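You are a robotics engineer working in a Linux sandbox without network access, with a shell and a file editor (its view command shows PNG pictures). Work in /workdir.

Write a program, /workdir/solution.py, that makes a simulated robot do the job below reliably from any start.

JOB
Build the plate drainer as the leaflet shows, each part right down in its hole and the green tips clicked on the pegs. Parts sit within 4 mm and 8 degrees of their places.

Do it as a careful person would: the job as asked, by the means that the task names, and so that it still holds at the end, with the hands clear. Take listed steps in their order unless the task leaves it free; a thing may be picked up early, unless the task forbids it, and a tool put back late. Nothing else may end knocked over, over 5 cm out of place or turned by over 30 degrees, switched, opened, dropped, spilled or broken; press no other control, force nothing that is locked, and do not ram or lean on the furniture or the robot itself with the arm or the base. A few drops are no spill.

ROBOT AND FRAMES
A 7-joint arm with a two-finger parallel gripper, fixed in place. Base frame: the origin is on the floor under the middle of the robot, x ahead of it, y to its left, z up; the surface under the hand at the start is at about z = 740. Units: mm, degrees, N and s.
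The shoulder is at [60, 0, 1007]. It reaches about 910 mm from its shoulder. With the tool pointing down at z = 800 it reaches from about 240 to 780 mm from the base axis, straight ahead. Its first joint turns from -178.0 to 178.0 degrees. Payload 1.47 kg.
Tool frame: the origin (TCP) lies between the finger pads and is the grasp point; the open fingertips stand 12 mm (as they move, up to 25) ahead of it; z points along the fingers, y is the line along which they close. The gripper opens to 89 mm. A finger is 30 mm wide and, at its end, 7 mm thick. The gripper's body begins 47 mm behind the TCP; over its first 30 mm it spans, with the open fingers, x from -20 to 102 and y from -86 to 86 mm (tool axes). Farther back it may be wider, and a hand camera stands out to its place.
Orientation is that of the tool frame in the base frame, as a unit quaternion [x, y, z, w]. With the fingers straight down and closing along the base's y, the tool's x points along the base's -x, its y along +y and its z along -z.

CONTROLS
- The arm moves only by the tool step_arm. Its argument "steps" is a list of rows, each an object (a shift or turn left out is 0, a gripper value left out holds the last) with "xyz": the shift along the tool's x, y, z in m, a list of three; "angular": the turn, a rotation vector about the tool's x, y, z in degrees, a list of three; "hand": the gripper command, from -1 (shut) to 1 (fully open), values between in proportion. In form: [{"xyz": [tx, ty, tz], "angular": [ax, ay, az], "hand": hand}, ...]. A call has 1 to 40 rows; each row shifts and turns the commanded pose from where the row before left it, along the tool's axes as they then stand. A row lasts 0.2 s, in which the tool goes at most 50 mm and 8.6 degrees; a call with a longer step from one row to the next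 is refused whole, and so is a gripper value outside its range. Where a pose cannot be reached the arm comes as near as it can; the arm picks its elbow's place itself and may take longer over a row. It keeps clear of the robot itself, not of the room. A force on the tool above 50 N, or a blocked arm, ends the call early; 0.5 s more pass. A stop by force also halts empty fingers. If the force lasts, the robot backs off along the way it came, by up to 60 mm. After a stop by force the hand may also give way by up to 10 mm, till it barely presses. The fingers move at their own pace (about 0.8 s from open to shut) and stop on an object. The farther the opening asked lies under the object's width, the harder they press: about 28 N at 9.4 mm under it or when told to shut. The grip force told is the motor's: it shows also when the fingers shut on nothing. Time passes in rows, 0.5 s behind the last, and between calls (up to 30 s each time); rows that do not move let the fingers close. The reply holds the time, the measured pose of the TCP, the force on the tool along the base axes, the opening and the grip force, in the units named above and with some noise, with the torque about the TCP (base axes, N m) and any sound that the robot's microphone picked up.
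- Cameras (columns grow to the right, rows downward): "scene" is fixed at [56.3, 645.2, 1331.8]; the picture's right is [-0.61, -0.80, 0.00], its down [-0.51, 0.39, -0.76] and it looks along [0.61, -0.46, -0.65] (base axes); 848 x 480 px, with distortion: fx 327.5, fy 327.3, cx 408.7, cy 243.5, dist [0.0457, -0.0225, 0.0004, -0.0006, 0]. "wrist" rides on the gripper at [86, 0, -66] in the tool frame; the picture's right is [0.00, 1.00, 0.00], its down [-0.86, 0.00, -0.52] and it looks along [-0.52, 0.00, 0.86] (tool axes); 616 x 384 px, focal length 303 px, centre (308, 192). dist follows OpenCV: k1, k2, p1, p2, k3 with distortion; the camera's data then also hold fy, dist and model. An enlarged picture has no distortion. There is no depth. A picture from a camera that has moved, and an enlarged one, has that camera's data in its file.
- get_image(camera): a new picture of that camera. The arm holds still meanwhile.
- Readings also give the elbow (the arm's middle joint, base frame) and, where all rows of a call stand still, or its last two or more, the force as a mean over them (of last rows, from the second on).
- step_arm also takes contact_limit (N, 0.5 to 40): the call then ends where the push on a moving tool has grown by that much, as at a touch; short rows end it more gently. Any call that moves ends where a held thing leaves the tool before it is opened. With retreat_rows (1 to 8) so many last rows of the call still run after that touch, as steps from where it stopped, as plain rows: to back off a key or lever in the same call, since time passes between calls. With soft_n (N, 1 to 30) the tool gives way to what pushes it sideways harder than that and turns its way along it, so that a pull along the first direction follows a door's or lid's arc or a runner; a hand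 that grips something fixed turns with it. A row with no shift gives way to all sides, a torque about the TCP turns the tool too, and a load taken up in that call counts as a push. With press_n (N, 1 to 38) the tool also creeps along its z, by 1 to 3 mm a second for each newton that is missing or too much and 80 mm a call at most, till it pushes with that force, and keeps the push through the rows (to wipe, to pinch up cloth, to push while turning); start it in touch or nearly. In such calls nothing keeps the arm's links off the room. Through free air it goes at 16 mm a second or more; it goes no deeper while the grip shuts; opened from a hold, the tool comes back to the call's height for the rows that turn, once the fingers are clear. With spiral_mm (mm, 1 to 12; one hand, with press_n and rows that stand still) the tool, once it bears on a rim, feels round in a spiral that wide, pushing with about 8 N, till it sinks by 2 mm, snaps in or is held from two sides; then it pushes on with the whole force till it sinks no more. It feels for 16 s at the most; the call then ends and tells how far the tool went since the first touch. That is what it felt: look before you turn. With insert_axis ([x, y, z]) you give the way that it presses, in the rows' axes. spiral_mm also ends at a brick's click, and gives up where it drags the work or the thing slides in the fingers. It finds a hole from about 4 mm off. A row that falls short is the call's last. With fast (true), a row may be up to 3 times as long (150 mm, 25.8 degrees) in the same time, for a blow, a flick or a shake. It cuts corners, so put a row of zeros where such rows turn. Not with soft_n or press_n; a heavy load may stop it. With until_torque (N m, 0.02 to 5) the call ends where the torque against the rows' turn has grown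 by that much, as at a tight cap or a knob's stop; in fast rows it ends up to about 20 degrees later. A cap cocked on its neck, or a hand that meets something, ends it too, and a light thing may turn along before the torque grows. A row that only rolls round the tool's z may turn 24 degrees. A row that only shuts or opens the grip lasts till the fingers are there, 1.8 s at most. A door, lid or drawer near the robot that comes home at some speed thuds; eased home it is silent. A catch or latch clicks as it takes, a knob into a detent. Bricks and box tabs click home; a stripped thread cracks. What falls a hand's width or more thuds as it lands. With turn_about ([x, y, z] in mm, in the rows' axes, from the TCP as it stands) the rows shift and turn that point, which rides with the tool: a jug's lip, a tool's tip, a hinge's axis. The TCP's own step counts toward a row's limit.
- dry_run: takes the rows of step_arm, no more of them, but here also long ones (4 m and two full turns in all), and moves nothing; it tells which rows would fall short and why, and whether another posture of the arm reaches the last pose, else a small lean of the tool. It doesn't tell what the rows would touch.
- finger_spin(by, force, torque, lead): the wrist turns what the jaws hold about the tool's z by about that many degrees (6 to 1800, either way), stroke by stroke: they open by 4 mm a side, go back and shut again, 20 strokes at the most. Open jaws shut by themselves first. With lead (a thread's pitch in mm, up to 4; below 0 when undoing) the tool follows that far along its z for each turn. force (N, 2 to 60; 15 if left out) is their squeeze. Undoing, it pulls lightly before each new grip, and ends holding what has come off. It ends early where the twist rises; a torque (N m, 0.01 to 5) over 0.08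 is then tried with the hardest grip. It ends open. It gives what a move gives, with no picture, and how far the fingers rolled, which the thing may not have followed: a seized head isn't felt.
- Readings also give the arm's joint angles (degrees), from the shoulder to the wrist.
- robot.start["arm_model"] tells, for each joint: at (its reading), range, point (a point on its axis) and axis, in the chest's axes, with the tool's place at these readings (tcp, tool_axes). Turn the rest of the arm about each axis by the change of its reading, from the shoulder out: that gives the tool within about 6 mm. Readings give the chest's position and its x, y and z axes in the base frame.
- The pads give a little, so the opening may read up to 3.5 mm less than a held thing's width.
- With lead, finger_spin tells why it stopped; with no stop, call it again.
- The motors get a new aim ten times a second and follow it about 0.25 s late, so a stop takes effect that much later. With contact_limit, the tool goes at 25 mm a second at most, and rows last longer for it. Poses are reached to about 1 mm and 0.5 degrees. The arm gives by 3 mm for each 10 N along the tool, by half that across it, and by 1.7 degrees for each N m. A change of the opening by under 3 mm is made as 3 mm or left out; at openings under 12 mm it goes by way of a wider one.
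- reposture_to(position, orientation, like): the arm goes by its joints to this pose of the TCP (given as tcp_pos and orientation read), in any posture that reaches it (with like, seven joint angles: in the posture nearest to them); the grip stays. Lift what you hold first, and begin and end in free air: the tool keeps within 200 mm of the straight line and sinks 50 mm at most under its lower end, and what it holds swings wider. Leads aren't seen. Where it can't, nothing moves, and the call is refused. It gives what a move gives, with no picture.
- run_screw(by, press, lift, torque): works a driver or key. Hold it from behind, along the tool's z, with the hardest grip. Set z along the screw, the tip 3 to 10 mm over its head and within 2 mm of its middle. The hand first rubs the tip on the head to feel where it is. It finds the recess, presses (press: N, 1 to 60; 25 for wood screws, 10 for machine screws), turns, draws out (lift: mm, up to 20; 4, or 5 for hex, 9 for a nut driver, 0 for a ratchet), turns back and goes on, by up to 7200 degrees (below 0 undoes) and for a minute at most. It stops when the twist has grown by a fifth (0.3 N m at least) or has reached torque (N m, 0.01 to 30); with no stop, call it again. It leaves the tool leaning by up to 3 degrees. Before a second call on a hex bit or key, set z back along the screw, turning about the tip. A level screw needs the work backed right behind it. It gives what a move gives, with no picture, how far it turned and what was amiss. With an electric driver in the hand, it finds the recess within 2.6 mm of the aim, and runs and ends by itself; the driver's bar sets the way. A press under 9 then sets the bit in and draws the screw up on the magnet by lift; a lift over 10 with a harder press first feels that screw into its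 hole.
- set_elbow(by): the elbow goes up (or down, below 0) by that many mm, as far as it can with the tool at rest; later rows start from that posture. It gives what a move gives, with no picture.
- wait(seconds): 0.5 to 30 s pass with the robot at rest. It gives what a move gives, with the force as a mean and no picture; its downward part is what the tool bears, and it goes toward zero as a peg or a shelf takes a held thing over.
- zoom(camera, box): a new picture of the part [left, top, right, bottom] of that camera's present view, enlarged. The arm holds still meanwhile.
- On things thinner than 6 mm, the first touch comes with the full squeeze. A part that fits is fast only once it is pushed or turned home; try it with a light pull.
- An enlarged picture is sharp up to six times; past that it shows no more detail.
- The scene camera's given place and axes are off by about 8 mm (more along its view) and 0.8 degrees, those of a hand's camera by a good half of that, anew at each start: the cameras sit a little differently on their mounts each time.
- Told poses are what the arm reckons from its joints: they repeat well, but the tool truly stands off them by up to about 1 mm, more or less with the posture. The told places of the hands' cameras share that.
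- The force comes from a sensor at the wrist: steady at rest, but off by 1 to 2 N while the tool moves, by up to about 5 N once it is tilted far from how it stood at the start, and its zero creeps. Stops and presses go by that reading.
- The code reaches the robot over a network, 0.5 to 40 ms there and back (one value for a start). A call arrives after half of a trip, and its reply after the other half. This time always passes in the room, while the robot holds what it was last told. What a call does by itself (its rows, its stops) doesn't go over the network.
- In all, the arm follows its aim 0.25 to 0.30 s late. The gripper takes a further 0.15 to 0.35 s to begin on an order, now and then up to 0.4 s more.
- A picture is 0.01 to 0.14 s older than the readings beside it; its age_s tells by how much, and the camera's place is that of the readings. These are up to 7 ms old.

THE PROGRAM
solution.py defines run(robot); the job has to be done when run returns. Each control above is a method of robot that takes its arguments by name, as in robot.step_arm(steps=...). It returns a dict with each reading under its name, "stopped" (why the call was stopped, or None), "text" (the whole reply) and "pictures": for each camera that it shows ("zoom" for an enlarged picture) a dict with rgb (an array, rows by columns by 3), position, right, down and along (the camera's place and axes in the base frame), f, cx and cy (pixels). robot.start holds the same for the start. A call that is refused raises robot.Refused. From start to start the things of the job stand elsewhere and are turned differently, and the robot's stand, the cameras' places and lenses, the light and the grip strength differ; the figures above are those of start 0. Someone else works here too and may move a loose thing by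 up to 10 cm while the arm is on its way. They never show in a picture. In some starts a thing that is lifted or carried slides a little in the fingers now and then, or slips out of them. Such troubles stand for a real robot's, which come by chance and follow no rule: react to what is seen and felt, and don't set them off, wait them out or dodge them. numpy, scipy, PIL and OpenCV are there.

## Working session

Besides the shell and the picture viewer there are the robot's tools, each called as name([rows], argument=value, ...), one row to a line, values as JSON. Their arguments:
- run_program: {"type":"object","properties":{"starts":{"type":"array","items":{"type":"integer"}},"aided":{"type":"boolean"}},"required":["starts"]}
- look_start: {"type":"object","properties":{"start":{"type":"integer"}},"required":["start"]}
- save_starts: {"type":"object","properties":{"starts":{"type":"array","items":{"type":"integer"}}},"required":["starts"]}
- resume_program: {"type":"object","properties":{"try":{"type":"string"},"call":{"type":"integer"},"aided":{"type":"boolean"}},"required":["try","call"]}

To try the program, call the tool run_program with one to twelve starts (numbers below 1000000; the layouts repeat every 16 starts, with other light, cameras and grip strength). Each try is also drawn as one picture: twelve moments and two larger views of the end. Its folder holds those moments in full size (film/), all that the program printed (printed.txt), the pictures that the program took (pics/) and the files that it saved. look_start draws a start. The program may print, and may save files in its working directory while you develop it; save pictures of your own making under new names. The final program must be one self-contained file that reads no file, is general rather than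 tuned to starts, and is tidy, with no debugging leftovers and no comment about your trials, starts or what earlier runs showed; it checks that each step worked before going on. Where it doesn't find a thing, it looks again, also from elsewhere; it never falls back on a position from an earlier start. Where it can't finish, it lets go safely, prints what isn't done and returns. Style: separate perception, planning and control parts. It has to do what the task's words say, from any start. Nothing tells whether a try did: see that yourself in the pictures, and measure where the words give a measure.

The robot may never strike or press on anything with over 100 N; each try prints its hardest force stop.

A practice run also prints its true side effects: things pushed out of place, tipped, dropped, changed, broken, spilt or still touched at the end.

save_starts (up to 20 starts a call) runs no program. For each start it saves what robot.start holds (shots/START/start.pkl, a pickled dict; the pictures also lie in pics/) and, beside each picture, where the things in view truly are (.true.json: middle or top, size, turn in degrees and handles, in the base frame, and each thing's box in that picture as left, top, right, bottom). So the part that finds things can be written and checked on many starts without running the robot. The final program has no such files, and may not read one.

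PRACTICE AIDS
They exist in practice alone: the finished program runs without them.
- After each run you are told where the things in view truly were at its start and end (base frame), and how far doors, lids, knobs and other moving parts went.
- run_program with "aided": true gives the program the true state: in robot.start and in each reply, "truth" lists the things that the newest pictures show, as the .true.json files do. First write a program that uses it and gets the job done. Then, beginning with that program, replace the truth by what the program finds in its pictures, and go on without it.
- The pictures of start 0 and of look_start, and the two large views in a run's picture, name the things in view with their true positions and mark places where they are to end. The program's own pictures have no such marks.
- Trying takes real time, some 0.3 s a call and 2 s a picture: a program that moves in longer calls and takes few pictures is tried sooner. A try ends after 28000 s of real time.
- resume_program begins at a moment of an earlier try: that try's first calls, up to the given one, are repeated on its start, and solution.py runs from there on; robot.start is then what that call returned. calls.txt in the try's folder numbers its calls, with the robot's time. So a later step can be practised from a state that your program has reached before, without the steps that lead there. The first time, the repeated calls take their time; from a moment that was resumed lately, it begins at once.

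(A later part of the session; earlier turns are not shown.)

```bash
cd /workdir && cat src/10_geometry.py src/20_kit.py src/30_perception.py | head -c 29000
```

```text
"""Builds the plate drainer: pegs, green tips, tall hoops, low hoops, pot, drain insert.

Lengths are mm, angles degrees. A pose is a 4 x 4 matrix in the base frame; most
helpers also take stacks of poses.
"""
from contextlib import suppress
from copy import copy
from functools import partial

import cv2
import numpy as np
from scipy.ndimage import gaussian_filter, maximum_filter
from scipy.optimize import least_squares
from scipy.spatial.transform import Rotation

# =============================================================================
# Geometry
# =============================================================================

X, Y, Z = np.eye(3)
NOWHERE = np.zeros(3)


class Trouble(Exception):
    """A step that could not be done."""


def length(vectors):
    return np.sqrt((np.asarray(vectors) ** 2).sum(-1))


def unit(vectors):
    return vectors / (length(vectors)[..., None] + 1e-12)


def wrap(angle):
    return (angle + 180.0) % 360.0 - 180.0


def angle_between(a, b):
    return np.degrees(np.arccos(np.clip((unit(a) * unit(b)).sum(-1), -1, 1)))


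def heading(vectors):
    return np.degrees(np.arctan2(vectors[..., 1], vectors[..., 0]))


def shift(offsets):
    offsets = np.asarray(offsets, float)
    poses = np.tile(np.eye(4), offsets.shape[:-1] + (1, 1))
    poses[..., :3, 3] = offsets
    return poses


def turn(axis, angles=1.0):
    """Turns by rotation vectors, or about one axis by each of the angles."""
    vectors = np.asarray(angles, float)[..., None] * np.asarray(axis, float)
    poses = shift(np.zeros(vectors.shape))
    matrices = Rotation.from_rotvec(vectors.reshape(-1, 3), degrees=True).as_matrix()
    poses[..., :3, :3] = matrices.reshape(vectors.shape + (3,))
    return poses


def turn_of(poses):
    vectors = Rotation.from_matrix(poses[..., :3, :3].reshape(-1, 3, 3)).as_rotvec(degrees=True)
    return vectors.reshape(poses.shape[:-2] + (3,))


def swing(a, b):
    """Rotation vector of the smallest turn from direction a to direction b."""
    return unit(np.cross(a, b)) * angle_between(a, b)[..., None]


def pose_from(axes, position):
    left, _, right = np.linalg.svd(np.array(axes, float).T)
    pose = shift(position)
    pose[:3, :3] = left @ right
    return pose


def inverse(poses):
    return np.linalg.inv(poses)


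def place(poses, points):
    """Points given in the poses' own frames, in the outer frame."""
    points = np.asarray(points, float)
    if points.ndim == 1:
        return poses[..., :3, :3] @ points + poses[..., :3, 3]
    return points @ np.swapaxes(poses[..., :3, :3], -1, -2) + poses[..., None, :3, 3]


def origin(poses):
    return poses[..., :3, 3]


def axis_z(poses):
    return poses[..., :3, 2]


def lattice(*values):
    """Every combination of the values, one to a row."""
    return np.stack(np.meshgrid(*values, indexing="ij"), -1).reshape(-1, len(values)).astype(float)


def span(first, last, step):
    return np.linspace(first, last, int(np.ceil(abs(last - first) / step)) + 1)


def variants(pose, frame, x=(0,), y=(0,), z=(0,), about_x=(0,), about_y=(0,)):
    """The pose under every combination of these shifts and turns in the frame."""
    moves = lattice(x, y, z, about_x, about_y, [0])
    return frame @ shift(moves[:, :3]) @ turn(moves[:, 3:]) @ inverse(frame) @ pose


def along(corners, step):
    """Evenly spread points on a line through the corners, with their directions and spacing."""
    corners = np.asarray(corners, float)
    way = np.r_[0, np.cumsum(length(np.diff(corners, axis=0)))]
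    count = max(1, round(way[-1] / step))
    marks = (np.arange(count) + 0.5) * way[-1] / count
    points = np.column_stack([np.interp(marks, way, column) for column in corners.T])
    directions = unit(np.diff(corners, axis=0))[np.searchsorted(way, marks) - 1]
    return points, directions, way[-1] / count


def circle(radius, height, count, centre=(0, 0)):
    angles = np.radians(np.arange(count) * 360.0 / count)
    return np.column_stack([centre[0] + radius * np.cos(angles), centre[1] + radius * np.sin(angles),
                            np.full(count, height)])


def box_distance(points, low, high):
    """Signed distance of points from an axis-parallel box."""
    out = np.maximum(low - points, points - high)
    return length(np.maximum(out, 0)) + np.minimum(out.max(-1), 0)


class Outline:
    """The lines along which a thing shows edges, as samples in its own frame.

    A sample is a point of a centre line, its direction and the radius of the rounding
    about it. The edge lies where the line of sight grazes that rounding. It counts while
    its outward normal lies within two bounds and its face is turned to the camera.
    """

    def __init__(self, table=np.zeros((0, 17))):
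        self.table = table
        self.point, self.direction, self.bound_a, self.bound_b, self.face = (
            table[:, 3 * i:3 * i + 3] for i in range(5))
        self.radius, self.weight = table[:, 15], table[:, 16]

    def __add__(self, other):
        return Outline(np.vstack([self.table, other.table]))

    @classmethod
    def of(cls, points, directions, weight, radius=0.0, bounds=(NOWHERE, NOWHERE), face=NOWHERE):
        vectors = [np.broadcast_to(v, points.shape) for v in (points, directions, *bounds, face)]
        return cls(np.column_stack(vectors + [np.full(len(points), v) for v in (radius, weight)]))

    @classmethod
    def rod(cls, corners, radius, step):
        points, directions, spacing = along(corners, step)
        return cls.of(points, directions, spacing, radius) + cls.of(points, -directions, spacing, radius)

    @classmethod
    def rim(cls, radius, height, way, count, rounding=0.0, bend=(0, 90)):
        """The end of a turned part, as far as it is on the silhouette; way is Z or -Z. Round the rim,
        the surface turns from facing outward toward way, between the two angles of bend."""
        points = circle(radius - rounding, height - way[2] * rounding, count)
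        outward = circle(1, 0, count)
        bounds = [np.cos(angle) * outward + np.sin(angle) * way for angle in np.radians(np.add(bend, (90, -90)))]
        sides = [cls.of(points, sign * np.cross(Z, outward), 2 * np.pi * radius / count, rounding, bounds)
                 for sign in (1, -1)]
        return sides[0] + sides[1]

    @classmethod
    def ring(cls, radius, height, face, count, centre=(0, 0)):
        """A sharp round edge on a flat face."""
        return cls.of(circle(radius, height, count, centre), np.cross(Z, circle(1, 0, count)),
                      2 * np.pi * radius / count, face=face)

    @classmethod
    def rectangle(cls, low, high, step):
        """Sharp straight edges on the face z = 0."""
        corners = [(x, y, 0) for x, y in (low, (high[0], low[1]), high, (low[0], high[1]), low)]
        return cls.of(*along(corners, step), face=Z)

    def moved(self, pose):
        vectors = [v @ pose[:3, :3].T for v in (self.direction, self.bound_a, self.bound_b, self.face)]
        return Outline(np.column_stack([place(pose, self.point), *vectors, self.radius, self.weight]))

    def thinned(self, count):
        share = max(1.0, len(self.table) / count)
        table = self.table[np.arange(0, len(self.table) - 0.5, share).astype(int)].copy()
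        table[:, 16] *= share
        return Outline(table)

    def seen_from(self, eyes):
        """Edge points, their outward normals and their visible lengths (0 where unseen)."""
        sight = self.point - eyes[..., None, :]
        normals = np.cross(self.direction, sight)
        aside = length(normals) + 1e-9
        normals /= aside[..., None]
        seen = (((normals * self.bound_a).sum(-1) >= 0) & ((normals * self.bound_b).sum(-1) >= 0)
                & ((sight * self.face).sum(-1) <= 0) & (aside > 1.1 * self.radius))
        grazed = self.radius / np.sqrt(np.maximum(1 - (self.radius / aside) ** 2, 0.1))
        points = self.point + grazed[..., None] * normals
        return points, normals, seen * self.weight * aside / length(sight)


# =============================================================================
# The kit and the hand: sizes and shapes
# =============================================================================

TABLE_GUESS = 740.0
BOARD_HALF = np.array([105.0, 170.0])
BOARD_THICKNESS = 26.0
# The part of the table round the board in which the hand may work; walls stand beyond.
WORK_LOW, WORK_HIGH = np.array([-260.0, -720.0]), np.array([500.0, 720.0])
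MAT_HALF = np.array([165.0, 440.0])
MAT_THICKNESS = 10.0
HOLE_DEPTH = 18.5
HOOP_HALF, WIRE = 40.0, 6.0
HOLDER_HEIGHT = 16.0
RACK_PITCH, RACK_HALF = 33.0, np.array([57.0, 116.0])
LEAFLET_HALF, LEAFLET_HEIGHT, LEAFLET_SLOPE = 210.0, 297.0, 60.0

# Seats in the board's frame: origin amid its top, x toward the peg row, y away from the recess.
PEG_SEATS = [(68.0, y) for y in (-120.0, -40.0, 40.0, 120.0)]
HOOP_SEATS = [(-40.0, 145.0 - 30.0 * i) for i in range(7)]
POT_SEAT = (-40.0, -115.0)
HOOP_HOLES = [(x + side * HOOP_HALF, y) for x, y in HOOP_SEATS for side in (-1, 1)]
HOLES = np.array([(x, y, 0.0) for x, y in HOOP_HOLES + PEG_SEATS])

DOWN = turn(X, 180.0)
CAMERA_IN_TOOL = pose_from([(0, 1, 0), (-0.856, 0, -0.517), (-0.517, 0, 0.856)], (86.5, 0, -66.7))
WIDEST = 88.8
PAD_HALF = 15.0


def fingertip(opening):
    """How far the fingertips stand ahead of the TCP; the fingers swing on 55 mm links."""
    return np.sqrt(55.0 ** 2 - (opening / 2 - 8.2) ** 2) - 29.4


def finger_boxes(opening):
    """Pads first, then the bars and links behind them, as (low, high) corners in the tool frame."""
    gap, tip = opening / 2, fingertip(opening)
    boxes = []
    for half, inner, outer, back, front in ((PAD_HALF, gap, gap + 7, 42, 0), (9, gap + 7, gap + 14.5, 40, 11),
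                                            (15, gap, gap + 18, 58, 36), (15, gap, gap + 35, 66, 52),
                                            (12, 0, gap + 55, 105, 62)):
        boxes += [((-half, inner, tip - back), (half, outer, tip - front)),
                  ((-half, -outer, tip - back), (half, -inner, tip - front))]
    return np.array(boxes, float)


BODY_BOXES = np.array([((-27, -58, -100), (27, 58, -47)), ((-40, -58, -170), (40, 58, -100)),
                       ((66, -16, -90), (108, 16, -46)), ((30, -8, -145), (85, 8, -75)),
                       ((-68, -25, -160), (-35, 25, -90)), ((-50, -50, -290), (50, 50, -170))], float)


class Grasp:
    """A way to hold a part: the tool's pose in the part's frame, the width held and the opening
    with which the fingers come and go. The pads bear about a point on a rod of the part. To its
    cost comes that of a poor view when the part is to be seated."""

    def __init__(self, pose, width, opening, cost=0.0, point=NOWHERE, rod=Z, poor_view=0.0):
        self.pose, self.width, self.opening, self.cost = pose, width, opening, cost
        self.point, self.rod, self.poor_view = point, rod, poor_view

    def narrowed(self):
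        narrow = copy(self)
        narrow.opening, narrow.cost = self.width + 6, self.cost + 4
        return narrow


def end_grasps(level, width, opening, sideways=(0,), cost=0.0):
    """Hold something round along z from above, with the fingertips down to level."""
    return [Grasp(shift(level * Z) @ DOWN @ turn(Y, tilt) @ shift((aside, 0, -fingertip(width))), width, opening,
                  cost + abs(tilt) / 30 + abs(aside) / 10, (level + 10) * Z)
            for tilt, aside in lattice((0, -15, 15, -30, 30), sideways)]


def side_grasps(level, width, opening, depth, cost=0.0, tilts=(45, 60, 75, 90, 105, 120, 135, 150)):
    """Hold something round along z about level, the pads' leading corner depth past its axis.
    The tool is tilted from the z axis, with its camera to either side."""
    grasps = []
    for tilt, flip in lattice(tilts, (0, 180)):
        sin, cos = np.sin(np.radians(tilt)), np.cos(np.radians(tilt))
        # The axis crosses the pad from its leading side edge to its end, or to its other side edge.
        start = depth * cos / sin
        end = -np.copysign(min(depth * sin / max(abs(cos), 1e-6), 2 * PAD_HALF / sin - abs(start)), cos)
        corner = np.array([-depth, 0, level - (start + end) / 2])
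        pad_end = corner + np.copysign(PAD_HALF, cos) * np.array([cos, 0, -sin])
        pose = shift(pad_end) @ DOWN @ turn(Y, -tilt) @ turn(Z, flip) @ shift((0, 0, -fingertip(width)))
        grasps.append(Grasp(pose, width, opening, cost + tilt / 30, level * Z))
    return grasps


def hoop_grasps(height, wire):
    """By the bar, best rolled so that the camera sees both feet; else by a leg, best with the camera looking
    down along it. A flat hoop has to be taken with the very ends of the fingers."""
    grasps, bar, shallow = [], (height - wire / 2) * Z, wire / 2 - 0.8
    for roll, cost in ((10, 2.5), (20, 0.0), (32, 0.5), (45, 1.2), (60, 5.0), (90, 7.0), (120, 7.0), (150, 7.0)):
        for side, pitch in lattice((-1, 1), (-30, -15, 0, 15, 30) if roll < 50 else (-25, 0, 25)):
            pose = shift(bar) @ DOWN @ turn(X, side * roll) @ turn(Y, pitch) @ shift((9.0 - fingertip(wire)) * Z)
            grasps.append(Grasp(pose, wire, wire + 12, cost + abs(pitch) / 20, bar, X))
    rods = [(pose_from([Y, Z, X], bar), 0.0, shallow, 6.0)]
    for level, depth, cost in ((height - 30, shallow, 3.0), (height - 35, 8.0, 2.5), (16, 8.0, 5.0)):
        rods += [(shift(side * HOOP_HALF * X) @ turn(Z, 90.0), level, depth, cost) for side in (-1, 1)]
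    for rod, level, depth, cost in rods:
        for grasp in side_grasps(level, wire, wire + 14, depth, cost):
            pose = rod @ grasp.pose
            flat_sight = np.clip((angle_between(origin(pose @ CAMERA_IN_TOOL), Z) - 50) / 3, 0, 6)
            grasps.append(Grasp(pose, wire, grasp.opening, grasp.cost, place(rod, grasp.point), axis_z(rod), flat_sight))
    return grasps


def balls_along(corners, radius):
    points = along(corners, radius * 1.5)[0]
    return np.column_stack([points, np.full(len(points), radius)])


def balls_round(radius, height, size):
    points = circle(radius - size, height, int(4 * radius / size))
    return np.column_stack([points, np.full(len(points), size)])


class Bore:
    """The hollow at one end of a part. At the inner radius it is darker than at the outer, by over the gloom."""

    def __init__(self, end, inner, outer, gloom):
        self.end, self.inner, self.outer, self.gloom = end, inner, outer, gloom


class Kind:
    """A kind of thing. A part's frame has z up and its origin under the part as it stands.

    Its outline is for seeing it and its balls for keeping clear of it. The marks are heights on
    its axis at which it has its colour; its stances are the ways it can rest on a level top. Its
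    shank holds points along a straight stretch of it, which runs along z. A part of wire also has
    a centre line and a finish. For tight places, each grasp is also there with a narrow opening.
    """

    def __init__(self, name, outline, height=0.0, balls=None, grasps=(), lying=None, colour=None, marks=(),
                 spins=np.arange(0, 360, 15), feet=((0, 0, 0),), shank=(), bore=None, wire=None, finish=None):
        self.name, self.outline, self.height, self.balls = name, outline, height, balls
        self.colour, self.marks, self.bore = colour, np.outer(marks, Z), bore
        self.spins, self.feet = turn(Z, spins), np.array(feet, float)
        self.round, self.shank = len(spins) > 2, np.reshape(shank, (-1, 3))
        self.rough, self.wire, self.finish = outline.thinned(90), wire, finish
        self.middle = np.array([0, 0, height / 2])
        self.size = length(outline.point - self.middle).max()
        self.standing, self.inverted = np.eye(4), shift(height * Z) @ DOWN
        self.lying = None if lying is None else lying @ shift(-self.middle)
        grasps = list(filter(self.fits_hand, grasps))
        self.grasps = sorted(grasps + [grasp.narrowed() for grasp in grasps], key=lambda grasp: grasp.cost)

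    def fits_hand(self, grasp):
        centres = place(inverse(grasp.pose), self.balls[:, :3])
        return all((box_distance(centres, low, high) > self.balls[:, 3] + margin).all()
                   for boxes, margin in ((BODY_BOXES, 4.0), (finger_boxes(grasp.width), -0.8))
                   for low, high in boxes)


def make_peg(radius=5.0, height=115.0):
    outline = (Outline.rod([(0, 0, 3), (0, 0, height - 3)], radius, 3.0)
               + Outline.rim(radius - 0.3, height, Z, 24, 2.0) + Outline.rim(radius - 0.3, 0, -Z, 24, 2.0))
    grasps = end_grasps(height - 28, 2 * radius, 28.0)
    for level, cost in ((height - 25, 0.0), (height / 2, 3.0), (height - 9, 5.0)):
        grasps += side_grasps(level, 2 * radius, 28.0, radius - 1.0, cost)
    return Kind("peg", outline, height, balls_along([(0, 0, 1), (0, 0, height - 1)], radius), grasps,
                shift((0, 0, radius)) @ turn(Y, 90.0), "brown", (35, 70, 105),
                shank=lattice([0], [0], span(15, height / 2, 5)))


def make_tip(radius=9.5, height=21.8, rounding=5.5):
    outline = (Outline.rod([(0, 0, 1), (0, 0, height - rounding)], radius, 1.5)
               + Outline.rim(radius, height, Z, 32, rounding) + Outline.rim(radius, 0, -Z, 32, 1.0))
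    balls = np.vstack([[(0, 0, height - radius, radius)], balls_round(radius, 2.5, 2.5)])
    grasps = (end_grasps(5.0, 2 * radius, 36.0, (0, -7, 7, -11, 11)) + end_grasps(11.5, 2 * radius, 36.0, cost=3.0)
              + side_grasps(9.0, 2 * radius, 36.0, radius - 2.0))
    for level in (-5.0, 2.0, 16.0, 22.0):
        grasps += side_grasps(level, 2 * radius, 36.0, radius - 2.0, 4.0, tilts=[90])
    return Kind("tip", outline, height, balls, grasps, shift((0, 0, radius)) @ turn(Y, 90.0), "green", (6, 15),
                bore=Bore(0.0, 2.0, 7.5, 0.4))


def make_hoop(name, height, finish, radius=WIRE / 2, bend=16.5, taper=4.0):
    quarter = np.radians(np.linspace(0, 90, 7))
    corner = np.column_stack([HOOP_HALF - bend + bend * np.cos(quarter), 0 * quarter,
                              height - radius - bend + bend * np.sin(quarter)])
    half = np.vstack([[(HOOP_HALF, 0, taper - 1)], corner])
    wire = np.vstack([half, half[::-1] * (-1, 1, 1)])
    outline, feet = Outline.rod(wire, radius, 3.0), [(-HOOP_HALF, 0, 0), (HOOP_HALF, 0, 0)]
    point = Outline.rim(radius, taper, -Z, 16, bend=(0, 21)) + Outline.rim(radius / 2, 0, -Z, 12, bend=(21, 90))
    for foot in feet:
        outline += point.moved(shift(foot))
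    return Kind(name, outline, height, balls_along(wire, radius), hoop_grasps(height, 2 * radius),
                shift((0, 0, radius)) @ turn(X, 90.0), spins=(0, 180), feet=feet,
                shank=lattice([HOOP_HALF], [0], span(10, height - 28, 6)), wire=Outline.of(*along(wire, 4.0)),
                finish=finish)


def make_pot(radius=29.0, height=95.0, wall=3.0):
    outline = (Outline.rod([(0, 0, 3), (0, 0, height)], radius, 4.0) + Outline.rim(radius, 0, -Z, 40, 2.5)
               + Outline.rim(radius, height, Z, 40) + Outline.ring(radius - wall, height, Z, 32))
    balls = [balls_round(radius, level, 3.0) for level in (3.0, height - 3)]
    balls += [balls_round(radius, level, 5.0) for level in span(14, height - 14, 12)]
    grasps = (end_grasps(height - 32, 2 * radius, 82.0) + side_grasps(height - 25, 2 * radius, 82.0, 14.0)
              + side_grasps(28.0, 2 * radius, 82.0, 14.0, cost=2.0))
    return Kind("pot", outline, height, np.vstack(balls), grasps, shift((0, 0, radius)) @ turn(Y, 90.0),
                bore=Bore(height, radius - wall - 5, radius - wall / 2, 0.15))


def make_insert(radius=24.5, height=118.0, stem=3.5, knob=8.0, neck=98.0, disc=3.0):
    outline = (Outline.rim(radius, 0, -Z, 40) + Outline.rim(radius, disc, Z, 40)
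               + Outline.rod([(0, 0, 25), (0, 0, neck - 5)], stem, 4.0) + Outline.rim(knob, neck, -Z, 20, 2.0)
               + Outline.rod([(0, 0, neck + 2), (0, 0, height - 3)], knob, 3.0)
               + Outline.rim(knob, height, Z, 20, 3.0))
    balls = np.vstack([balls_round(radius, 3.0, 3.0), balls_along([(0, 0, 3), (0, 0, neck)], stem),
                       [(0, 0, neck + knob, knob), (0, 0, height - knob, knob)]])
    grasps = (end_grasps(neck + 2, 2 * knob, 40.0) + side_grasps(height - 10, 2 * knob, 40.0, knob - 2.0)
              + side_grasps(50.0, 2 * stem, 32.0, 9.0, cost=2.0))
    droop = np.degrees(np.arcsin((radius - knob) / (height - 5)))
    return Kind("insert", outline, height, balls, grasps,
                shift((0, 0, (radius + knob) / 2 - 0.3)) @ turn(Y, 90.0 + droop), "green", (2, height - 10),
                shank=lattice([0], [0], span(20, neck - 10, 6)))


def make_board():
    outline = Outline.rectangle(-BOARD_HALF, BOARD_HALF, 12.0) + Outline.ring(29.3, 0, Z, 24, POT_SEAT)
    for centres, radius in ((HOOP_HOLES, 3.6), (PEG_SEATS, 5.4)):
        for centre in centres:
            outline += Outline.ring(radius, 0, Z, 10, centre)
    return Kind("board", outline)


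PEG, TIP, POT, INSERT = make_peg(), make_tip(), make_pot(), make_insert()
TALL_HOOP, LOW_HOOP = make_hoop("tall hoop", 108.0, "shiny"), make_hoop("low hoop", 76.0, "black")
KIT = {PEG: 4, INSERT: 1, POT: 1, TIP: 4, TALL_HOOP: 4, LOW_HOOP: 3}
HELD_UPRIGHT = (PEG, TALL_HOOP, LOW_HOOP)
BOARD = make_board()
MAT = Kind("mat", Outline.rectangle(-MAT_HALF, MAT_HALF, 20.0))
LEAFLET = Kind("leaflet", Outline.rectangle((-LEAFLET_HALF, 0), (LEAFLET_HALF, LEAFLET_HEIGHT), 15.0))


class Seat:
    """A place for a part. Its mouth lies on the board or on the part in the host seat, and the
    part goes in by depth."""

    def __init__(self, name, kind, mouth, depth=HOLE_DEPTH, host=None):
        self.name, self.kind, self.mouth, self.depth, self.host = name, kind, mouth, depth, host
        self.part = None


def leaflet_steps():
    """The seats, in the leaflet's order."""
    pegs = [Seat(f"peg {i + 1}", PEG, (*spot, 0)) for i, spot in enumerate(PEG_SEATS[::-1])]
    tips = [Seat(f"tip {i + 1}", TIP, (0, 0, PEG.height), 12.5, peg) for i, peg in enumerate(pegs)]
    hoops = [Seat(f"hoop {i + 1}", TALL_HOOP if i < 4 else LOW_HOOP, (*spot, 0)) for i, spot in enumerate(HOOP_SEATS)]
    pot = Seat("pot", POT, (*POT_SEAT, 0))
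    return pegs + tips + hoops + [pot, Seat("insert", INSERT, (0, 0, POT.height), 89.0, pot)]


# =============================================================================
# Perception
# =============================================================================

POOR_FIT, FAIR_FIT, GOOD_FIT, CLEAR_FIT = 0.3, 0.45, 0.55, 0.7


class View:
    """A picture from the hand camera. The camera tells how it truly sits on its mount."""

    def __init__(self, picture, camera, opening):
        self.rgb = np.asarray(picture["rgb"], np.float32)
        self.told = pose_from([picture[k] for k in ("right", "down", "along")], picture["position"])
        self.focal = picture["f"]
        self.centre = np.array([picture["cx"], picture["cy"]]) - 0.5
        self.camera, self.opening = camera, opening
        self.kept = {}

    @property
    def pose(self):
        return self.told @ self.camera.error

    def keep(self, key, make):
        if key not in self.kept:
            self.kept[key] = make()

    def forget(self):
        self.kept = {}

    def pixels(self, local):
        return local[..., :2] / np.maximum(local[..., 2:], 1e-3) * self.focal + self.centre

    def project(self, points):
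        return self.pixels(place(inverse(self.pose), points))

    def rays(self, pixels):
        local = np.concatenate([(pixels - self.centre) / self.focal, np.ones(pixels.shape[:-1] + (1,))], -1)
        return local @ self.pose[:3, :3].T

    def on_level(self, pixels, level):
        rays, eye = self.rays(pixels), origin(self.pose)
        return eye + rays * ((level - eye[2]) / np.minimum(rays[..., 2:], -1e-3))

    def sample(self, image, pixels):
        """Nearest values of a picture-sized array."""
        columns = np.clip(pixels[..., 0] + 0.5, 0, image.shape[1] - 1).astype(int)
        rows = np.clip(pixels[..., 1] + 0.5, 0, image.shape[0] - 1).astype(int)
        return image[rows, columns]

    def clear(self):
        """Where the picture shows something other than the fingers."""
        def make():
            mask = np.zeros(self.rgb.shape[:2], np.uint8)
            mask[3:-3, 3:-3] = 1
            for low, high in finger_boxes(self.opening)[:8]:
                corners = lattice(*zip(low - 0.8, high + 0.8))
                pixels = self.pixels(place(inverse(CAMERA_IN_TOOL @ self.camera.error), corners))
                cv2.fillConvexPoly(mask, cv2.convexHull(np.clip(pixels, -9999, 9999).astype(np.int32)), 0)
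            return mask > 0
        return self.keep("clear", make)

    def without(self, balls):
        """The same picture, but blind where it shows these balls."""
        view, mask = copy(self), self.clear().astype(np.uint8)
        local = place(inverse(self.pose), balls[:, :3])
        for pixel, radius, depth in zip(self.pixels(local), balls[:, 3] + 2.5, local[:, 2]):
            if depth > 40:
                cv2.circle(mask, (round(pixel[0]), round(pixel[1])), round(radius * self.focal / depth), 0, -1)
        view.kept = {**self.kept, "clear": mask > 0}
        return view

    def shows(self, points):
        return self.sample(self.clear(), self.project(points))

    def colour(self, name):
        """How much each pixel is of that colour, from 0 to 1."""
        def make():
            return colour_share(cv2.GaussianBlur(self.rgb, (0, 0), 0.8) / self.camera.white, name)
        return self.keep(name, make)

    def slopes(self):
        return self.keep("slopes", lambda: slopes_of(cv2.GaussianBlur(self.rgb, (0, 0), 1.0)))

    def wires(self, finish):
        """How much each pixel stands out as part of something as thin as wire, from 0 to 1. The values
        are complex, with twice the angle of the wire's normal."""
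        def make():
            middle = self.on_level(self.centre - (0, 0.1 * len(self.rgb)), TABLE_GUESS + 40)
            width = WIRE * self.focal / length(middle - origin(self.pose))
            rgb = cv2.GaussianBlur(self.rgb, (0, 0), max(0.6, width / 10))
            disc = cv2.getStructuringElement(cv2.MORPH_ELLIPSE, (2 * int(0.85 * width) + 1,) * 2)
            high, low = (cv2.morphologyEx(rgb, way, disc) for way in (cv2.MORPH_CLOSE, cv2.MORPH_OPEN))
            contrast = ((high - rgb) / 1.5 if finish == "black" else high - low).max(-1) / (high.mean(-1) + 40)
            share = cv2.GaussianBlur(np.clip((contrast - 0.05) / 0.15, 0, 1), (0, 0), width / 4)
            across, down = slopes_of(rgb)
            real, imaginary, power = (cv2.GaussianBlur(part.sum(-1), (0, 0), width / 2) for part in
                                      (across ** 2 - down ** 2, 2 * across * down, across ** 2 + down ** 2))
            return share * (real + 1j * imaginary) / (power + 1e-3)
        return self.keep(finish, make)

    def faintest(self):
        """The least slope that stands out from the grain."""
        return self.keep("faintest", lambda: 0.5 + 2.0 * np.percentile(length(self.slopes()[0][::4, ::4]), 40))

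    def evidence(self, colour, blur):
        """Edge directions as complex numbers, spread over blur pixels.

        Those of a colour point out of it; else their angle is doubled and so has no sign.
        """
        blur = 2 ** (round(2 * np.log2(max(blur, 1.0))) / 2)

        def make():
            if colour:
                across, down = slopes_of(cv2.GaussianBlur(self.colour(colour), (0, 0), blur))
                field = -(across + 1j * down) * 2.8 * blur
            else:
                across, down = self.slopes()
                power = (across ** 2 + down ** 2).sum(-1) + (1.5 * self.faintest()) ** 2
                parts = [cv2.GaussianBlur(part.sum(-1) / power, (0, 0), blur)
                         for part in (across ** 2 - down ** 2, 2 * across * down)]
                field = (parts[0] + 1j * parts[1]) * max(1.0, blur / 2)
            return (field / np.maximum(1, abs(field))).astype(np.complex64)
        return self.keep((colour, blur), make)

    def expect(self, outline, poses, floor=None):
        """Where an outline shows: points in the camera's frame, pixels, normals and weights."""
        to_camera = inverse(self.pose) @ poses
        points, normals, weights = outline.seen_from(origin(inverse(to_camera)))
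        local = place(to_camera, points)
        pixels = self.pixels(local)
        normals = unit(normals @ np.swapaxes(to_camera[..., :2, :3], -1, -2))
        weights = weights * self.sample(self.clear(), pixels)
        if floor is not None:
            weights = weights * (local @ self.pose[2, :3] + self.pose[2, 3] > floor)
        return local, pixels, normals, weights


def slopes_of(image):
    return cv2.Sobel(image, cv2.CV_32F, 1, 0) / 8, cv2.Sobel(image, cv2.CV_32F, 0, 1) / 8


def colour_share(rgb, name):
    red, green, blue = np.moveaxis(rgb, -1, 0)
    if name == "green":
        share = ((green - np.
```

```bash
cd /workdir && sed -n '/^def colour_share/,$p' src/30_perception.py
```

```text
def colour_share(rgb, name):
    red, green, blue = np.moveaxis(rgb, -1, 0)
    if name == "green":
        share = ((green - np.maximum(red, blue)) / (green + 10) - 0.10) / 0.12
    elif name == "brown":
        share = np.minimum(((red - blue) / (red + 20) - 0.17) / 0.06,
                           ((red - green) / (abs(red - blue) + 3) - 0.45) / 0.08)
    else:
        share = np.minimum((red - blue) / (red + 20) - 0.25, (red - green) / (red + 20) - 0.03) / 0.06
    return np.clip(share, 0, 1).astype(np.float32)


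def white_of(views):
    """The colour cast, from the greyish pixels."""
    rgb = np.vstack([view.rgb[::4, ::4].reshape(-1, 3) for view in views])
    grey = rgb[(rgb.min(1) > 50) & (rgb.max(1) < 245) & (rgb.min(1) > 0.75 * rgb.max(1))]
    return np.median(grey / grey.mean(1, keepdims=True), axis=0) if len(grey) else np.ones(3, np.float32)


# ---- the board, and the camera's seat on its mount

def wood_centres(picture, level):
    """Where the patches of wood in any camera's picture lie at that level, the largest first."""
    wood = colour_share(np.asarray(picture["rgb"], np.float32), "wood") > 0.5
    _, _, stats, centres = cv2.connectedComponentsWithStats(
        cv2.morphologyEx(wood.astype(np.uint8), cv2.MORPH_OPEN, np.ones((5, 5))))
    found = []
    for index in 1 + np.argsort(-stats[1:, cv2.CC_STAT_AREA])[:3]:
        right, down = (centres[index] - (picture["cx"], picture["cy"])) / picture["f"]
        ray = np.array([right, down, 1.0]) @ np.array([picture[k] for k in ("right", "down", "along")])
        if ray[2] < -0.2 and stats[index, cv2.CC_STAT_AREA] > 400:
            found.append(picture["position"] + ray * (level - picture["position"][2]) / ray[2])
    return found


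def hole_spots(view, level):
    """Middles of the small dark spots in wood, in pixels."""
    size = 2 * int(10 * view.focal / (origin(view.pose)[2] - level)) + 1
    red, wood = view.rgb[..., 0], view.colour("wood")
    around = cv2.morphologyEx(cv2.GaussianBlur(red, (0, 0), 1.0), cv2.MORPH_CLOSE, np.ones((size, size)))
    dark = 1 - red / (around + 1)
    count, labels, stats, _ = cv2.connectedComponentsWithStats((dark > 0.35).astype(np.uint8))
    spots = []
    for index in range(1, count):
        left, top, width, height, area = stats[index]
        if (area < 8 or max(width, height) > min(size, 2.5 * min(width, height)) or min(left, top) < 6
                or left + width > red.shape[1] - 6 or top + height > red.shape[0] - 6):
            continue
        window = np.s_[top - 5:top + height + 5, left - 5:left + width + 5]
        spot = cv2.dilate((labels[window] == index).astype(np.uint8), np.ones((5, 5)))
        ring = cv2.dilate(spot, np.ones((5, 5))) > spot
        if wood[window][ring].mean() > 0.9 and dark[window][ring].max() < 0.25:
            moments = cv2.moments(np.clip((dark[window] - 0.1) / 0.4, 0, 1) * spot)
            spots.append((left - 5 + moments["m10"] / moments["m00"], top - 5 + moments["m01"] / moments["m00"]))
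    return np.array(spots).reshape(-1, 2)


def recognise_board(view, level):
    """The board's rough pose from its pattern of holes, with the spots seen and the holes that
    they are; or None."""
    spots = hole_spots(view, level)
    if len(spots) < 12:
        return None
    points = view.on_level(spots, level)
    steps = points[:, None] - points
    gaps = length(steps) + 1e6 * np.eye(len(points))
    pitch = np.median(gaps.min(1))
    if abs(pitch - 30) > 8:
        return None
    eye = origin(view.pose)
    points = eye + (points - eye) * 30 / pitch
    rows = np.degrees(np.angle(np.exp(2j * np.radians(heading(steps[abs(gaps - pitch) < 3]))).sum())) / 2
    poses = np.concatenate([shift((points[:, None] - place(facing, HOLES)).reshape(-1, 3)) @ facing
                            for facing in turn(Z, [rows - 90, rows + 90])])
    misses = length(place(poses, HOLES)[:, :, None] - points)
    best = np.minimum(misses.min(-1), 7).sum(1).argmin()
    found = misses[best].min(-1) < 7
    if found.sum() < 13 or found[-4:].sum() < 2:
        return None
    return poses[best], spots[misses[best].argmin(-1)[found]], HOLES[found]


def calibrate(sightings, board, camera):
    """Fits the camera's seat and the board's pose to the holes seen; returns the board's pose."""
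    # The unknowns: the camera's error, the board's, and that of the arm's reckoning in each view.
    spreads = np.array([(5, 5, 8, 0.7, 0.7, 0.7), (50, 50, 50, 0.02, 0.02, 10)]
                       + [(0.5, 0.5, 0.5, 0.08, 0.08, 0.08)] * len(sightings))

    def motions(values):
        values = values.reshape(-1, 6) * spreads
        return shift(values[:, :3]) @ turn(values[:, 3:])

    def misses(values):
        error, board_error, *view_errors = motions(values)
        found = [view.pixels(place(inverse(view.told @ error @ slack) @ board @ board_error, holes)) - spots
                 for (view, spots, holes), slack in zip(sightings, view_errors)]
        return np.r_[np.concatenate(found).ravel() / 0.2, values]

    solution = least_squares(misses, np.zeros(spreads.size), loss="soft_l1", f_scale=3.0)
    if np.median(abs(solution.fun)) > 3:
        raise Trouble("the pictures of the board do not agree")
    camera.error, board_error = motions(solution.x)[:2]
    return board @ board_error


# ---- fitting outlines to pictures

class Fit:
    """A fitted pose; quality is the share of the outline that lies on edges."""

    def __init__(self, kind, pose, quality, views):
        self.kind, self.pose, self.quality, self.views = kind, pose, quality, views


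def agreement(kind, views, poses, blur, floor=None):
    """How well each of many poses fits the pictures, to within about blur mm."""
    scores = []
    for some in np.array_split(poses, 1 + len(poses) // 2000):
        total, seen = 0.0, kind.rough.weight.sum() / 3
        for view in views:
            local, pixels, normals, weights = view.expect(kind.rough, some, floor)
            if weights.any():
                scale = view.focal / np.median(local[..., 2][weights > 0])
                facing = (normals[..., 0] - 1j * normals[..., 1]) ** (1 if kind.colour else 2)
                found = view.sample(view.evidence(kind.colour, blur * scale), pixels)
                total = total + (weights * (found * facing).real).sum(-1)
                seen = seen + weights.sum(-1)
        scores.append(np.broadcast_to(total / seen, len(some)))
    return np.concatenate(scores)


def match_edges(kind, view, pose, reach, floor):
    """Looks for an edge across each sample of the outline.

    Returns the samples, the normals of the planes of sight through the edges found (both in
    the base frame), the samples' weights, whether an edge was found, and mm to a pixel.
    """
    local, pixels, normals, weights = view.expect(kind.outline, pose, floor)
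    local, pixels, normals, weights = (values[weights > 0] for values in (local, pixels, normals, weights))
    if len(local) < 8:
        return None
    scale = np.median(local[:, 2]) / view.focal
    width = max(reach / scale, 1.5)
    count = int(2 * width) + 6
    offsets = np.arange(-count, count + 1) / 2
    grid = (pixels[:, None] + offsets[:, None] * normals[:, None]).astype(np.float32)

    def profile(image):
        return cv2.remap(image, grid, None, cv2.INTER_LINEAR, borderMode=cv2.BORDER_REPLICATE)

    across, down = map(profile, view.slopes())
    a, b = normals[:, 0, None, None], normals[:, 1, None, None]
    slope, aslant = across * a + down * b, length(down * a - across * b)
    strength = length(slope)
    merit = np.sqrt(strength) * (strength > np.maximum(view.faintest(), 1.5 * aslant))
    if kind.colour == "green":
        share = profile(view.colour("green"))
        change = np.roll(share, 5, 1) - np.roll(share, -5, 1)
        merit = merit * change * (change > 0.25)
    peak = (strength >= np.roll(strength, 1, 1)) & (strength > np.roll(strength, -1, 1))
    merit = merit * peak * (abs(offsets) <= width) * np.exp(-(offsets / width) ** 2)
    rows, best = np.arange(len(local)), np.clip(merit.argmax(1), 1, len(offsets) - 2)
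    before, at, after = (strength[rows, best + i] for i in (-1, 0, 1))
    offset = offsets[best] + 0.25 * (after - before) / np.maximum(2 * at - before - after, 1e-6)
    found = merit.max(1) > 0
    edges = (pixels + (offset * found)[:, None] * normals - view.centre) / view.focal
    planes = unit(np.column_stack([normals, -(normals * edges).sum(1)]))
    return place(view.pose, local), planes @ view.pose[:3, :3].T, weights, found, scale


def colour_support(kind, views, pose, floor):
    """Up to 1 as the pictures show the kind's colour along the part's axis."""
    if not kind.colour:
        return 1.0
    points = place(pose, along(kind.marks, 4.0)[0])
    points = points[points[:, 2] > (floor or 0)]
    shares = np.concatenate([view.sample(view.colour(kind.colour), view.project(points))[view.shows(points)]
                             for view in views])
    return min(1.0, (shares.sum() + 0.5) / (0.5 * len(shares) + 0.5))


def refine(kind, views, pose, spread, frame=None, prior=None, floor=None, reaches=(3.0, 2.0, 1.2, 0.8)):
    """Draws a pose onto the edges. It may leave the prior by about spread: three shifts and
    three turns in the given frame (if none, level axes through the part's middle)."""
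    prior = pose if prior is None else prior
    frame = shift(place(prior, kind.middle)) if frame is None else frame
    stiffness = 1 / np.array(spread, float) ** 2
    for reach in reaches:
        matches = [(view, match_edges(kind, view, pose, reach, floor)) for view in views]
        matches = [(origin(view.pose), *match) for view, match in matches if match]
        if not matches:
            return Fit(kind, pose, 0.0, 0)
        start = inverse(pose)
        for _ in range(3):
            away = inverse(frame) @ pose @ inverse(prior) @ frame
            matrix, pull = np.diag(stiffness), -stiffness * np.r_[origin(away), turn_of(away)]
            shares = []
            for eye, points, planes, weights, found, scale in matches:
                points = place(pose @ start, points)
                gaps = ((points - eye) * planes).sum(1)
                levers = np.radians(np.cross(points - origin(frame), planes))
                rows = np.hstack([planes @ frame[:3, :3], levers @ frame[:3, :3]])
                noise = 0.12 + 0.4 * scale
                trust = found * weights * 60 / kind.outline.weight.sum() / noise ** 2
                trust = trust / (1 + (gaps / max(noise, reach / 3)) ** 2)
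                matrix += rows.T @ (rows * trust[:, None])
                pull -= rows.T @ (gaps * trust)
                shares.append(((found * weights * np.exp(-(gaps / noise / 2.5) ** 2)).sum(), weights.sum()))
            step = np.linalg.solve(matrix, pull)
            pose = frame @ shift(step[:3]) @ turn(step[3:]) @ inverse(frame) @ pose
    met, seen = np.array(shares).T
    quality = met.sum() / seen.sum() * colour_support(kind, views, pose, floor)
    return Fit(kind, pose, quality, int((met > 0.1 * kind.outline.weight.sum()).sum()))


def home_in(rate, kind, poses, blur, freedom, frame=None, tries=160, shrink=0.75):
    """Random search round one or more rough poses, ever finer; freedom weighs the three shifts and turns."""
    random = np.random.default_rng(0)
    scales = np.array(freedom, float) * np.repeat([0.8, np.degrees(0.8 / kind.size)], 3)
    while blur > 0.9:
        centre = shift(place(poses, kind.middle))[..., None, :, :] if frame is None else frame
        steps = random.normal(size=(tries, 6)) * scales * blur
        steps[0] = 0
        trials = centre @ shift(steps[:, :3]) @ turn(steps[:, 3:]) @ inverse(centre) @ poses[..., None, :, :]
        best = rate(trials, blur).argmax(-1)
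        poses = np.take_along_axis(trials, best[..., None, None, None], -3)[..., 0, :, :]
        blur *= shrink
    return poses


def best_fit(kind, views, guesses, blur, spread, floor=None, frame=None, prior=None, reaches=(2.0, 1.2, 0.8)):
    """The fit from the most promising of many guesses."""
    rate = partial(agreement, kind, views, floor=floor)
    guess = guesses[rate(guesses, blur).argmax()]
    pose = home_in(rate, kind, guess, blur, np.minimum(1, np.array(spread) / (6, 6, 6, 8, 8, 8)), frame)
    return refine(kind, views, pose, spread, frame, guess if prior is None else prior, floor, reaches)


def wire_shares(kind, views, poses):
    """How much of a hoop's centre line shows as wire. Its weakest quarter counts extra, and what is
    seldom seen counts less."""
    met, seen = 0.0, 0.15 * len(views) * kind.wire.weight
    for view in views:
        _, pixels, normals, weights = view.expect(kind.wire, poses)
        found = view.sample(view.wires(kind.finish), pixels) * (normals[..., 0] - 1j * normals[..., 1]) ** 2
        met, seen = met + weights * np.maximum(found.real, 0), seen + weights
    quarters = [a.sum(-1) / b.sum(-1) for a, b in zip(np.array_split(met, 4, -1), np.array_split(seen, 4, -1))]
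    return np.mean(quarters, axis=0) + np.min(quarters, axis=0) / 2


def fit_wires(kind, views, guesses, freedom=(1, 1, 1, 1, 1, 1)):
    """Fits a hoop's centre line from each guess, as shiny wire may show no clear edges; the best first."""
    poses = home_in(lambda trials, _: wire_shares(kind, views, trials), kind, guesses, 12.0, np.divide(freedom, 3),
                    tries=max(50, 400 // len(guesses)), shrink=0.85)
    fits = [Fit(kind, pose, share, len(views)) for pose, share in zip(poses, wire_shares(kind, views, poses))]
    return sorted(fits, key=lambda fit: -fit.quality)


def in_colour(kind, views, points, slack):
    """Which points lie in the kind's colour, give or take slack mm, in most views that show them."""
    hits, seen = np.zeros(points.shape[:-1]), np.zeros(points.shape[:-1])
    for view in views:
        size = 2 * int(slack * view.focal / np.median(length(points - origin(view.pose))) + 0.5) + 1
        pixels = view.project(points)
        shown = view.sample(view.clear(), pixels)
        hits += shown * (view.sample(cv2.dilate(view.colour(kind.colour), np.ones((size, size))), pixels) > 0.5)
        seen += shown
    return (hits >= min(2, len(views))) & (hits > 0.6 * seen)


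def resting_poses(kind, views, spots, stance, yaws):
    """The ways the part may rest at the spots, as far as its colour allows."""
    if kind.colour and len(spots):
        spots = spots[in_colour(kind, views, spots + place(stance, kind.middle), 4.0)]
    poses = (shift(spots)[:, None] @ turn(Z, yaws) @ stance).reshape(-1, 4, 4)
    if kind.colour and len(poses):
        poses = poses[in_colour(kind, views, place(poses, kind.marks), 4.0).all(1)]
    return poses


class Block:
    """A block of space. Each cell tells whether the pictures speak for a kind of part there (above 0) or against."""
    STEP = 3.0

    def __init__(self, kind, views, low, high):
        marks = [np.arange(a, b, self.STEP) for a, b in zip(low, high)]
        points, votes = lattice(*marks), 0.0
        for view in views:
            share = abs(view.wires(kind.finish)) if kind.wire else view.colour(kind.colour)
            votes = votes + view.sample((share - 0.4) * view.clear(), view.project(points)) / len(views)
        self.low, self.votes = low, votes.reshape([len(mark) for mark in marks]).astype(np.float32)
        self.votes[[0, -1]] = self.votes[:, [0, -1]] = self.votes[:, :, [0, 1, -1]] = -0.4
        self.widened = (self.votes + maximum_filter(self.votes, 3)) / 2

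    def support(self, points):
        """The mean vote for each set of points."""
        cells = np.clip(((points - self.low) / self.STEP + 0.5).astype(np.int32), 0, np.array(self.votes.shape) - 1)
        return self.widened[cells[..., 0], cells[..., 1], cells[..., 2]].mean(-1)

    def shanks(self, count):
        """Frames on the best supported short straight lines; z runs along them."""
        smooth = gaussian_filter(self.votes, 0.8)
        peaks = np.argwhere((smooth == maximum_filter(smooth, 3)) & (self.votes > 0.05))
        seeds = self.low + self.STEP * peaks[np.argsort(-smooth[tuple(peaks.T)])[:5 * count]]
        heights = (np.arange(400) + 0.5) / 400
        ways = place(turn(Z, np.arange(400) * 137.5), X) * np.sqrt(1 - heights ** 2)[:, None] + np.outer(heights, Z)
        lines = self.support(seeds[:, None, None] + ways[:, None] * span(-24, 24, 6)[:, None])
        best = np.argsort(-lines.max(1, initial=-1))[:count]
        return [shift(seeds[index]) @ turn(swing(Z, ways[lines[index].argmax()])) for index in best]


def askew_poses(kind, views, low, high):
    """The likeliest ways in which a part with a shank could lie anyhow within these bounds."""
    block, rolls = Block(kind, views, low, high), turn(Z, [0] if kind.round else np.arange(0, 360, 6))
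    ways = (np.concatenate([rolls, rolls @ DOWN])[:, None] @ shift(-kind.shank)).reshape(-1, 4, 4)
    points = place(ways, kind.wire.point[::2] if kind.wire else np.outer(span(0, kind.height, 4), Z))
    found = []
    for shank in block.shanks(120):
        votes = block.support(place(shank, points))
        found += [(votes[index], shank @ ways[index]) for index in np.argsort(-votes)[:3]]
    return np.reshape([pose for _, pose in sorted(found, key=lambda pair: -pair[0])], (-1, 4, 4))


def discover(kind, views, guesses, blur, count, floor=None, askew=False):
    """Fits at the most promising places among many guesses, the best first. At each place, the
    different ways to lie or stand compete."""
    if not len(guesses):
        return []
    scores, middles, axes = agreement(kind, views, guesses, blur, floor), place(guesses, kind.middle), axis_z(guesses)
    spread = (8, 8, 8, 10, 10, 10) if askew else (8, 8, 1.0, 2, 2, 15) if kind.round else (8, 8, 1.0, 4, 4, 8)
    fits = []
    while len(fits) < count and scores.max() > 0.1:
        near = length(middles - middles[scores.argmax()]) < max(14.0, 3 * blur)
        enough, rivals = 0.6 * scores.max(), []
        open_ = near.copy()
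        while len(rivals) < 4 and (open_ & (scores > enough)).any():
            best = np.where(open_, scores, -1).argmax()
            rivals.append(best_fit(kind, views, guesses[best][None], blur, spread, floor))
            open_ &= angle_between(axes, axes[best]) > 50
        fits.append(max(rivals, key=lambda fit: fit.quality))
        scores[near] = 0
    return sorted(fits, key=lambda fit: -fit.quality)


def is_reversed(kind, views, pose):
    """Whether the pictures show a part's bore at the other end than this pose has it; the outline hardly tells."""
    bore, vote = kind.bore, 0.0
    for height, way in ((0.0, -1), (kind.height, 1)) if bore else ():
        for view in views:
            facing = way * unit(origin(view.pose) - place(pose, height * Z)) @ axis_z(pose)
            inner, outer = (view.sample(view.rgb, view.project(place(pose, circle(radius, height, 24)))).sum(-1)
                            for radius in (bore.inner, bore.outer))
            hollow = np.clip((1 - np.median(inner / (outer + 3)) - bore.gloom) / 0.15, -1, 1)
            vote += max(0.0, facing - 0.15) * hollow * (1 if height == bore.end else -1)
    return vote < 0


def fit_at_rest(kind, views, pose):
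    """Fits a part that stands or lies at about that pose."""
    frame, near = shift(place(pose, kind.middle)), span(-6, 6, 2)
    spread = (4, 4, 0.4, 0.7, 0.7, 0.01 if abs(axis_z(pose)[2]) > 0.9 and kind.round else 5)
    return best_fit(kind, views, variants(pose, frame, near, near), 1.5, spread)


def fit_in_holder(kind, views, pose):
    """Fits a part that stands in a holder at about that pose; a hoop has room to lean there."""
    frame, near = pose @ shift(HOLDER_HEIGHT / 2 * Z), span(-4, 4, 2)
    leans, spread = ([0], (4, 4, 0.4, 0.7, 0.7, 0.01)) if kind.round else (span(-12, 12, 1.5), (2, 2, 0.5, 4, 0.7, 1))
    return best_fit(kind, views, variants(pose, frame, near, near, about_x=leans), 1.5, spread,
                    origin(pose)[2] + HOLDER_HEIGHT, frame)


def fit_in_seat(kind, views, home, pivot, floor, rise):
    """Fits a part that may lean about the pivot, and stand proud of its home pose by up to rise."""
    leans = span(-4, 4, 2)
    guesses = variants(home, pivot, z=span(0, rise, 2), about_x=leans, about_y=leans if kind.round else [0])
    spread = (0.7, 0.7, 0.2 + rise / 3, *((1.5, 1.5, 0.01) if kind.round else (3, 1, 0.2)))
    searched = best_fit(kind, views, guesses, 1.5, spread, floor, pivot, home)
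    direct = refine(kind, views, home, spread, pivot, floor=floor, reaches=(4.0, 3.0, 2.0, 1.2, 0.8))
    return searched if searched.quality > direct.quality + 0.02 else direct


def fit_in_hand(kind, views, expected, pads, doubt, squeeze):
    """Fits a held part: where it is expected, its height doubted by so many mm, or else wherever it may have
    slid. The pads' frame has x along the rod held and y across the pads, which leave it no play about z.
    They narrow the part by a share of its width, the squeeze."""
    squashed = inverse(expected) @ pads @ np.diag([1, 1 - squeeze, 1 + squeeze / 4, 1]) @ inverse(pads) @ expected
    expected = expected @ squashed
    shifts = np.where(abs(pads[2, :3]) > 0.7, doubt, (2.0, 0.8, 2.0))
    turns = np.array([0.01 if kind.round else 4, 3, 0.4 if kind in HELD_UPRIGHT else 1.5])
    freedom = np.minimum(1, np.r_[shifts / 2, turns / 3])
    rough = home_in(partial(agreement, kind, views), kind, expected, 2.5, freedom, pads)
    fit = max((refine(kind, views, pose, np.r_[shifts, turns], pads, expected) for pose in (expected, rough)),
              key=lambda fit: fit.quality)
    for doubtful, way, swung, blur in ((0.8, 3, 21, 2.5), (0.6, 4, 60, 4.0)):
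        if fit.quality < doubtful:
            slides, swings = np.arange(-4, 5) * way, np.linspace(-swung, swung, 15 if swung < 30 else 21)
            guesses = variants(expected, pads, slides, [0], slides, [0] if kind.round else swings, swings)
            slid = best_fit(kind, views, guesses, blur, (4, 0.8, 4, *(turns * (1, 2, 1))), frame=pads)
            fit = slid if slid.quality > fit.quality + 0.1 else fit
    fit.pose = fit.pose @ inverse(squashed)
    return fit


def find_racked_hoops(views, guesses, floor):
    """Fits of the hoops in their rack. A clear one shows where the row runs; of the row's slots,
    those that look most like tall hoops hold these."""
    kinds, near = (TALL_HOOP, LOW_HOOP), (-3, 0, 3)
    count, rows = KIT[TALL_HOOP] + KIT[LOW_HOOP], []

    def run_totals(scores):
        return np.convolve(np.max(scores, 1), np.ones(count), "valid")

    def promise(slots):
        return run_totals([[agreement(kind, views, variants(slot, slot, near, near, about_x=span(-9, 9, 3)), 2.0,
                                      floor).max() for kind in kinds] for slot in slots]).max()

    for anchor in discover(LOW_HOOP, views, guesses, 3.0, 3, floor):
        row = shift(origin(anchor.pose)) @ turn(Z, heading(anchor.pose[:3, 0]))
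        rows.append(row @ shift(np.outer(np.arange(1 - count, count) * RACK_PITCH, Y)))
    if not rows:
        return []
    fits = [[fit_in_holder(kind, views, slot) for kind in kinds] for slot in max(rows, key=promise)]
    scores = np.array([[fit.quality * (fit.views >= 2) for fit in pair] for pair in fits])
    filled = run_totals(scores).argmax() + np.arange(count)
    tall_first = filled[np.argsort(scores[filled] @ (-1, 1))]
    if scores[filled].max(1).mean() < GOOD_FIT:
        return []
    return [fits[slot][rank >= KIT[TALL_HOOP]] for rank, slot in enumerate(tall_first)]


def find_board_again(views, board):
    """Fits the board, which may have been pushed a little or else a long way."""
    fits = []
    for way, angle, blur in ((12, 4, 2.0), (105, 16, 5.0)):
        moves = lattice(span(-way, way, blur), span(-way, way, blur), [0], span(-angle, angle, blur / 2))
        guesses = board @ shift(moves[:, :3]) @ turn(Z, moves[:, 3])
        fits.append(best_fit(BOARD, views, guesses, blur, (6, 6, 0.1, 0.01, 0.01, 3)))
    return fits[1] if fits[1].quality > fits[0].quality + 0.1 else fits[0]


def find_mat(views, board):
    guesses = board @ shift(lattice(span(-64, 64, 8), span(-80, 80, 8), [-BOARD_THICKNESS]))
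    return best_fit(MAT, views, guesses, 6.0, (10, 10, 0.1, 0.01, 0.01, 1), reaches=(8, 5, 3, 2))


def find_leaflet(views, board):
    places = lattice(span(130, 270, 14), span(-160, 160, 16), [-BOARD_THICKNESS - 5], span(-110, -70, 5))
    guesses = board @ shift(places[:, :3]) @ turn(Z, places[:, 3]) @ turn(X, LEAFLET_SLOPE)
    return best_fit(LEAFLET, views, guesses, 8.0, (12, 12, 1, 1, 1, 5), reaches=(8, 5, 3, 2))
```

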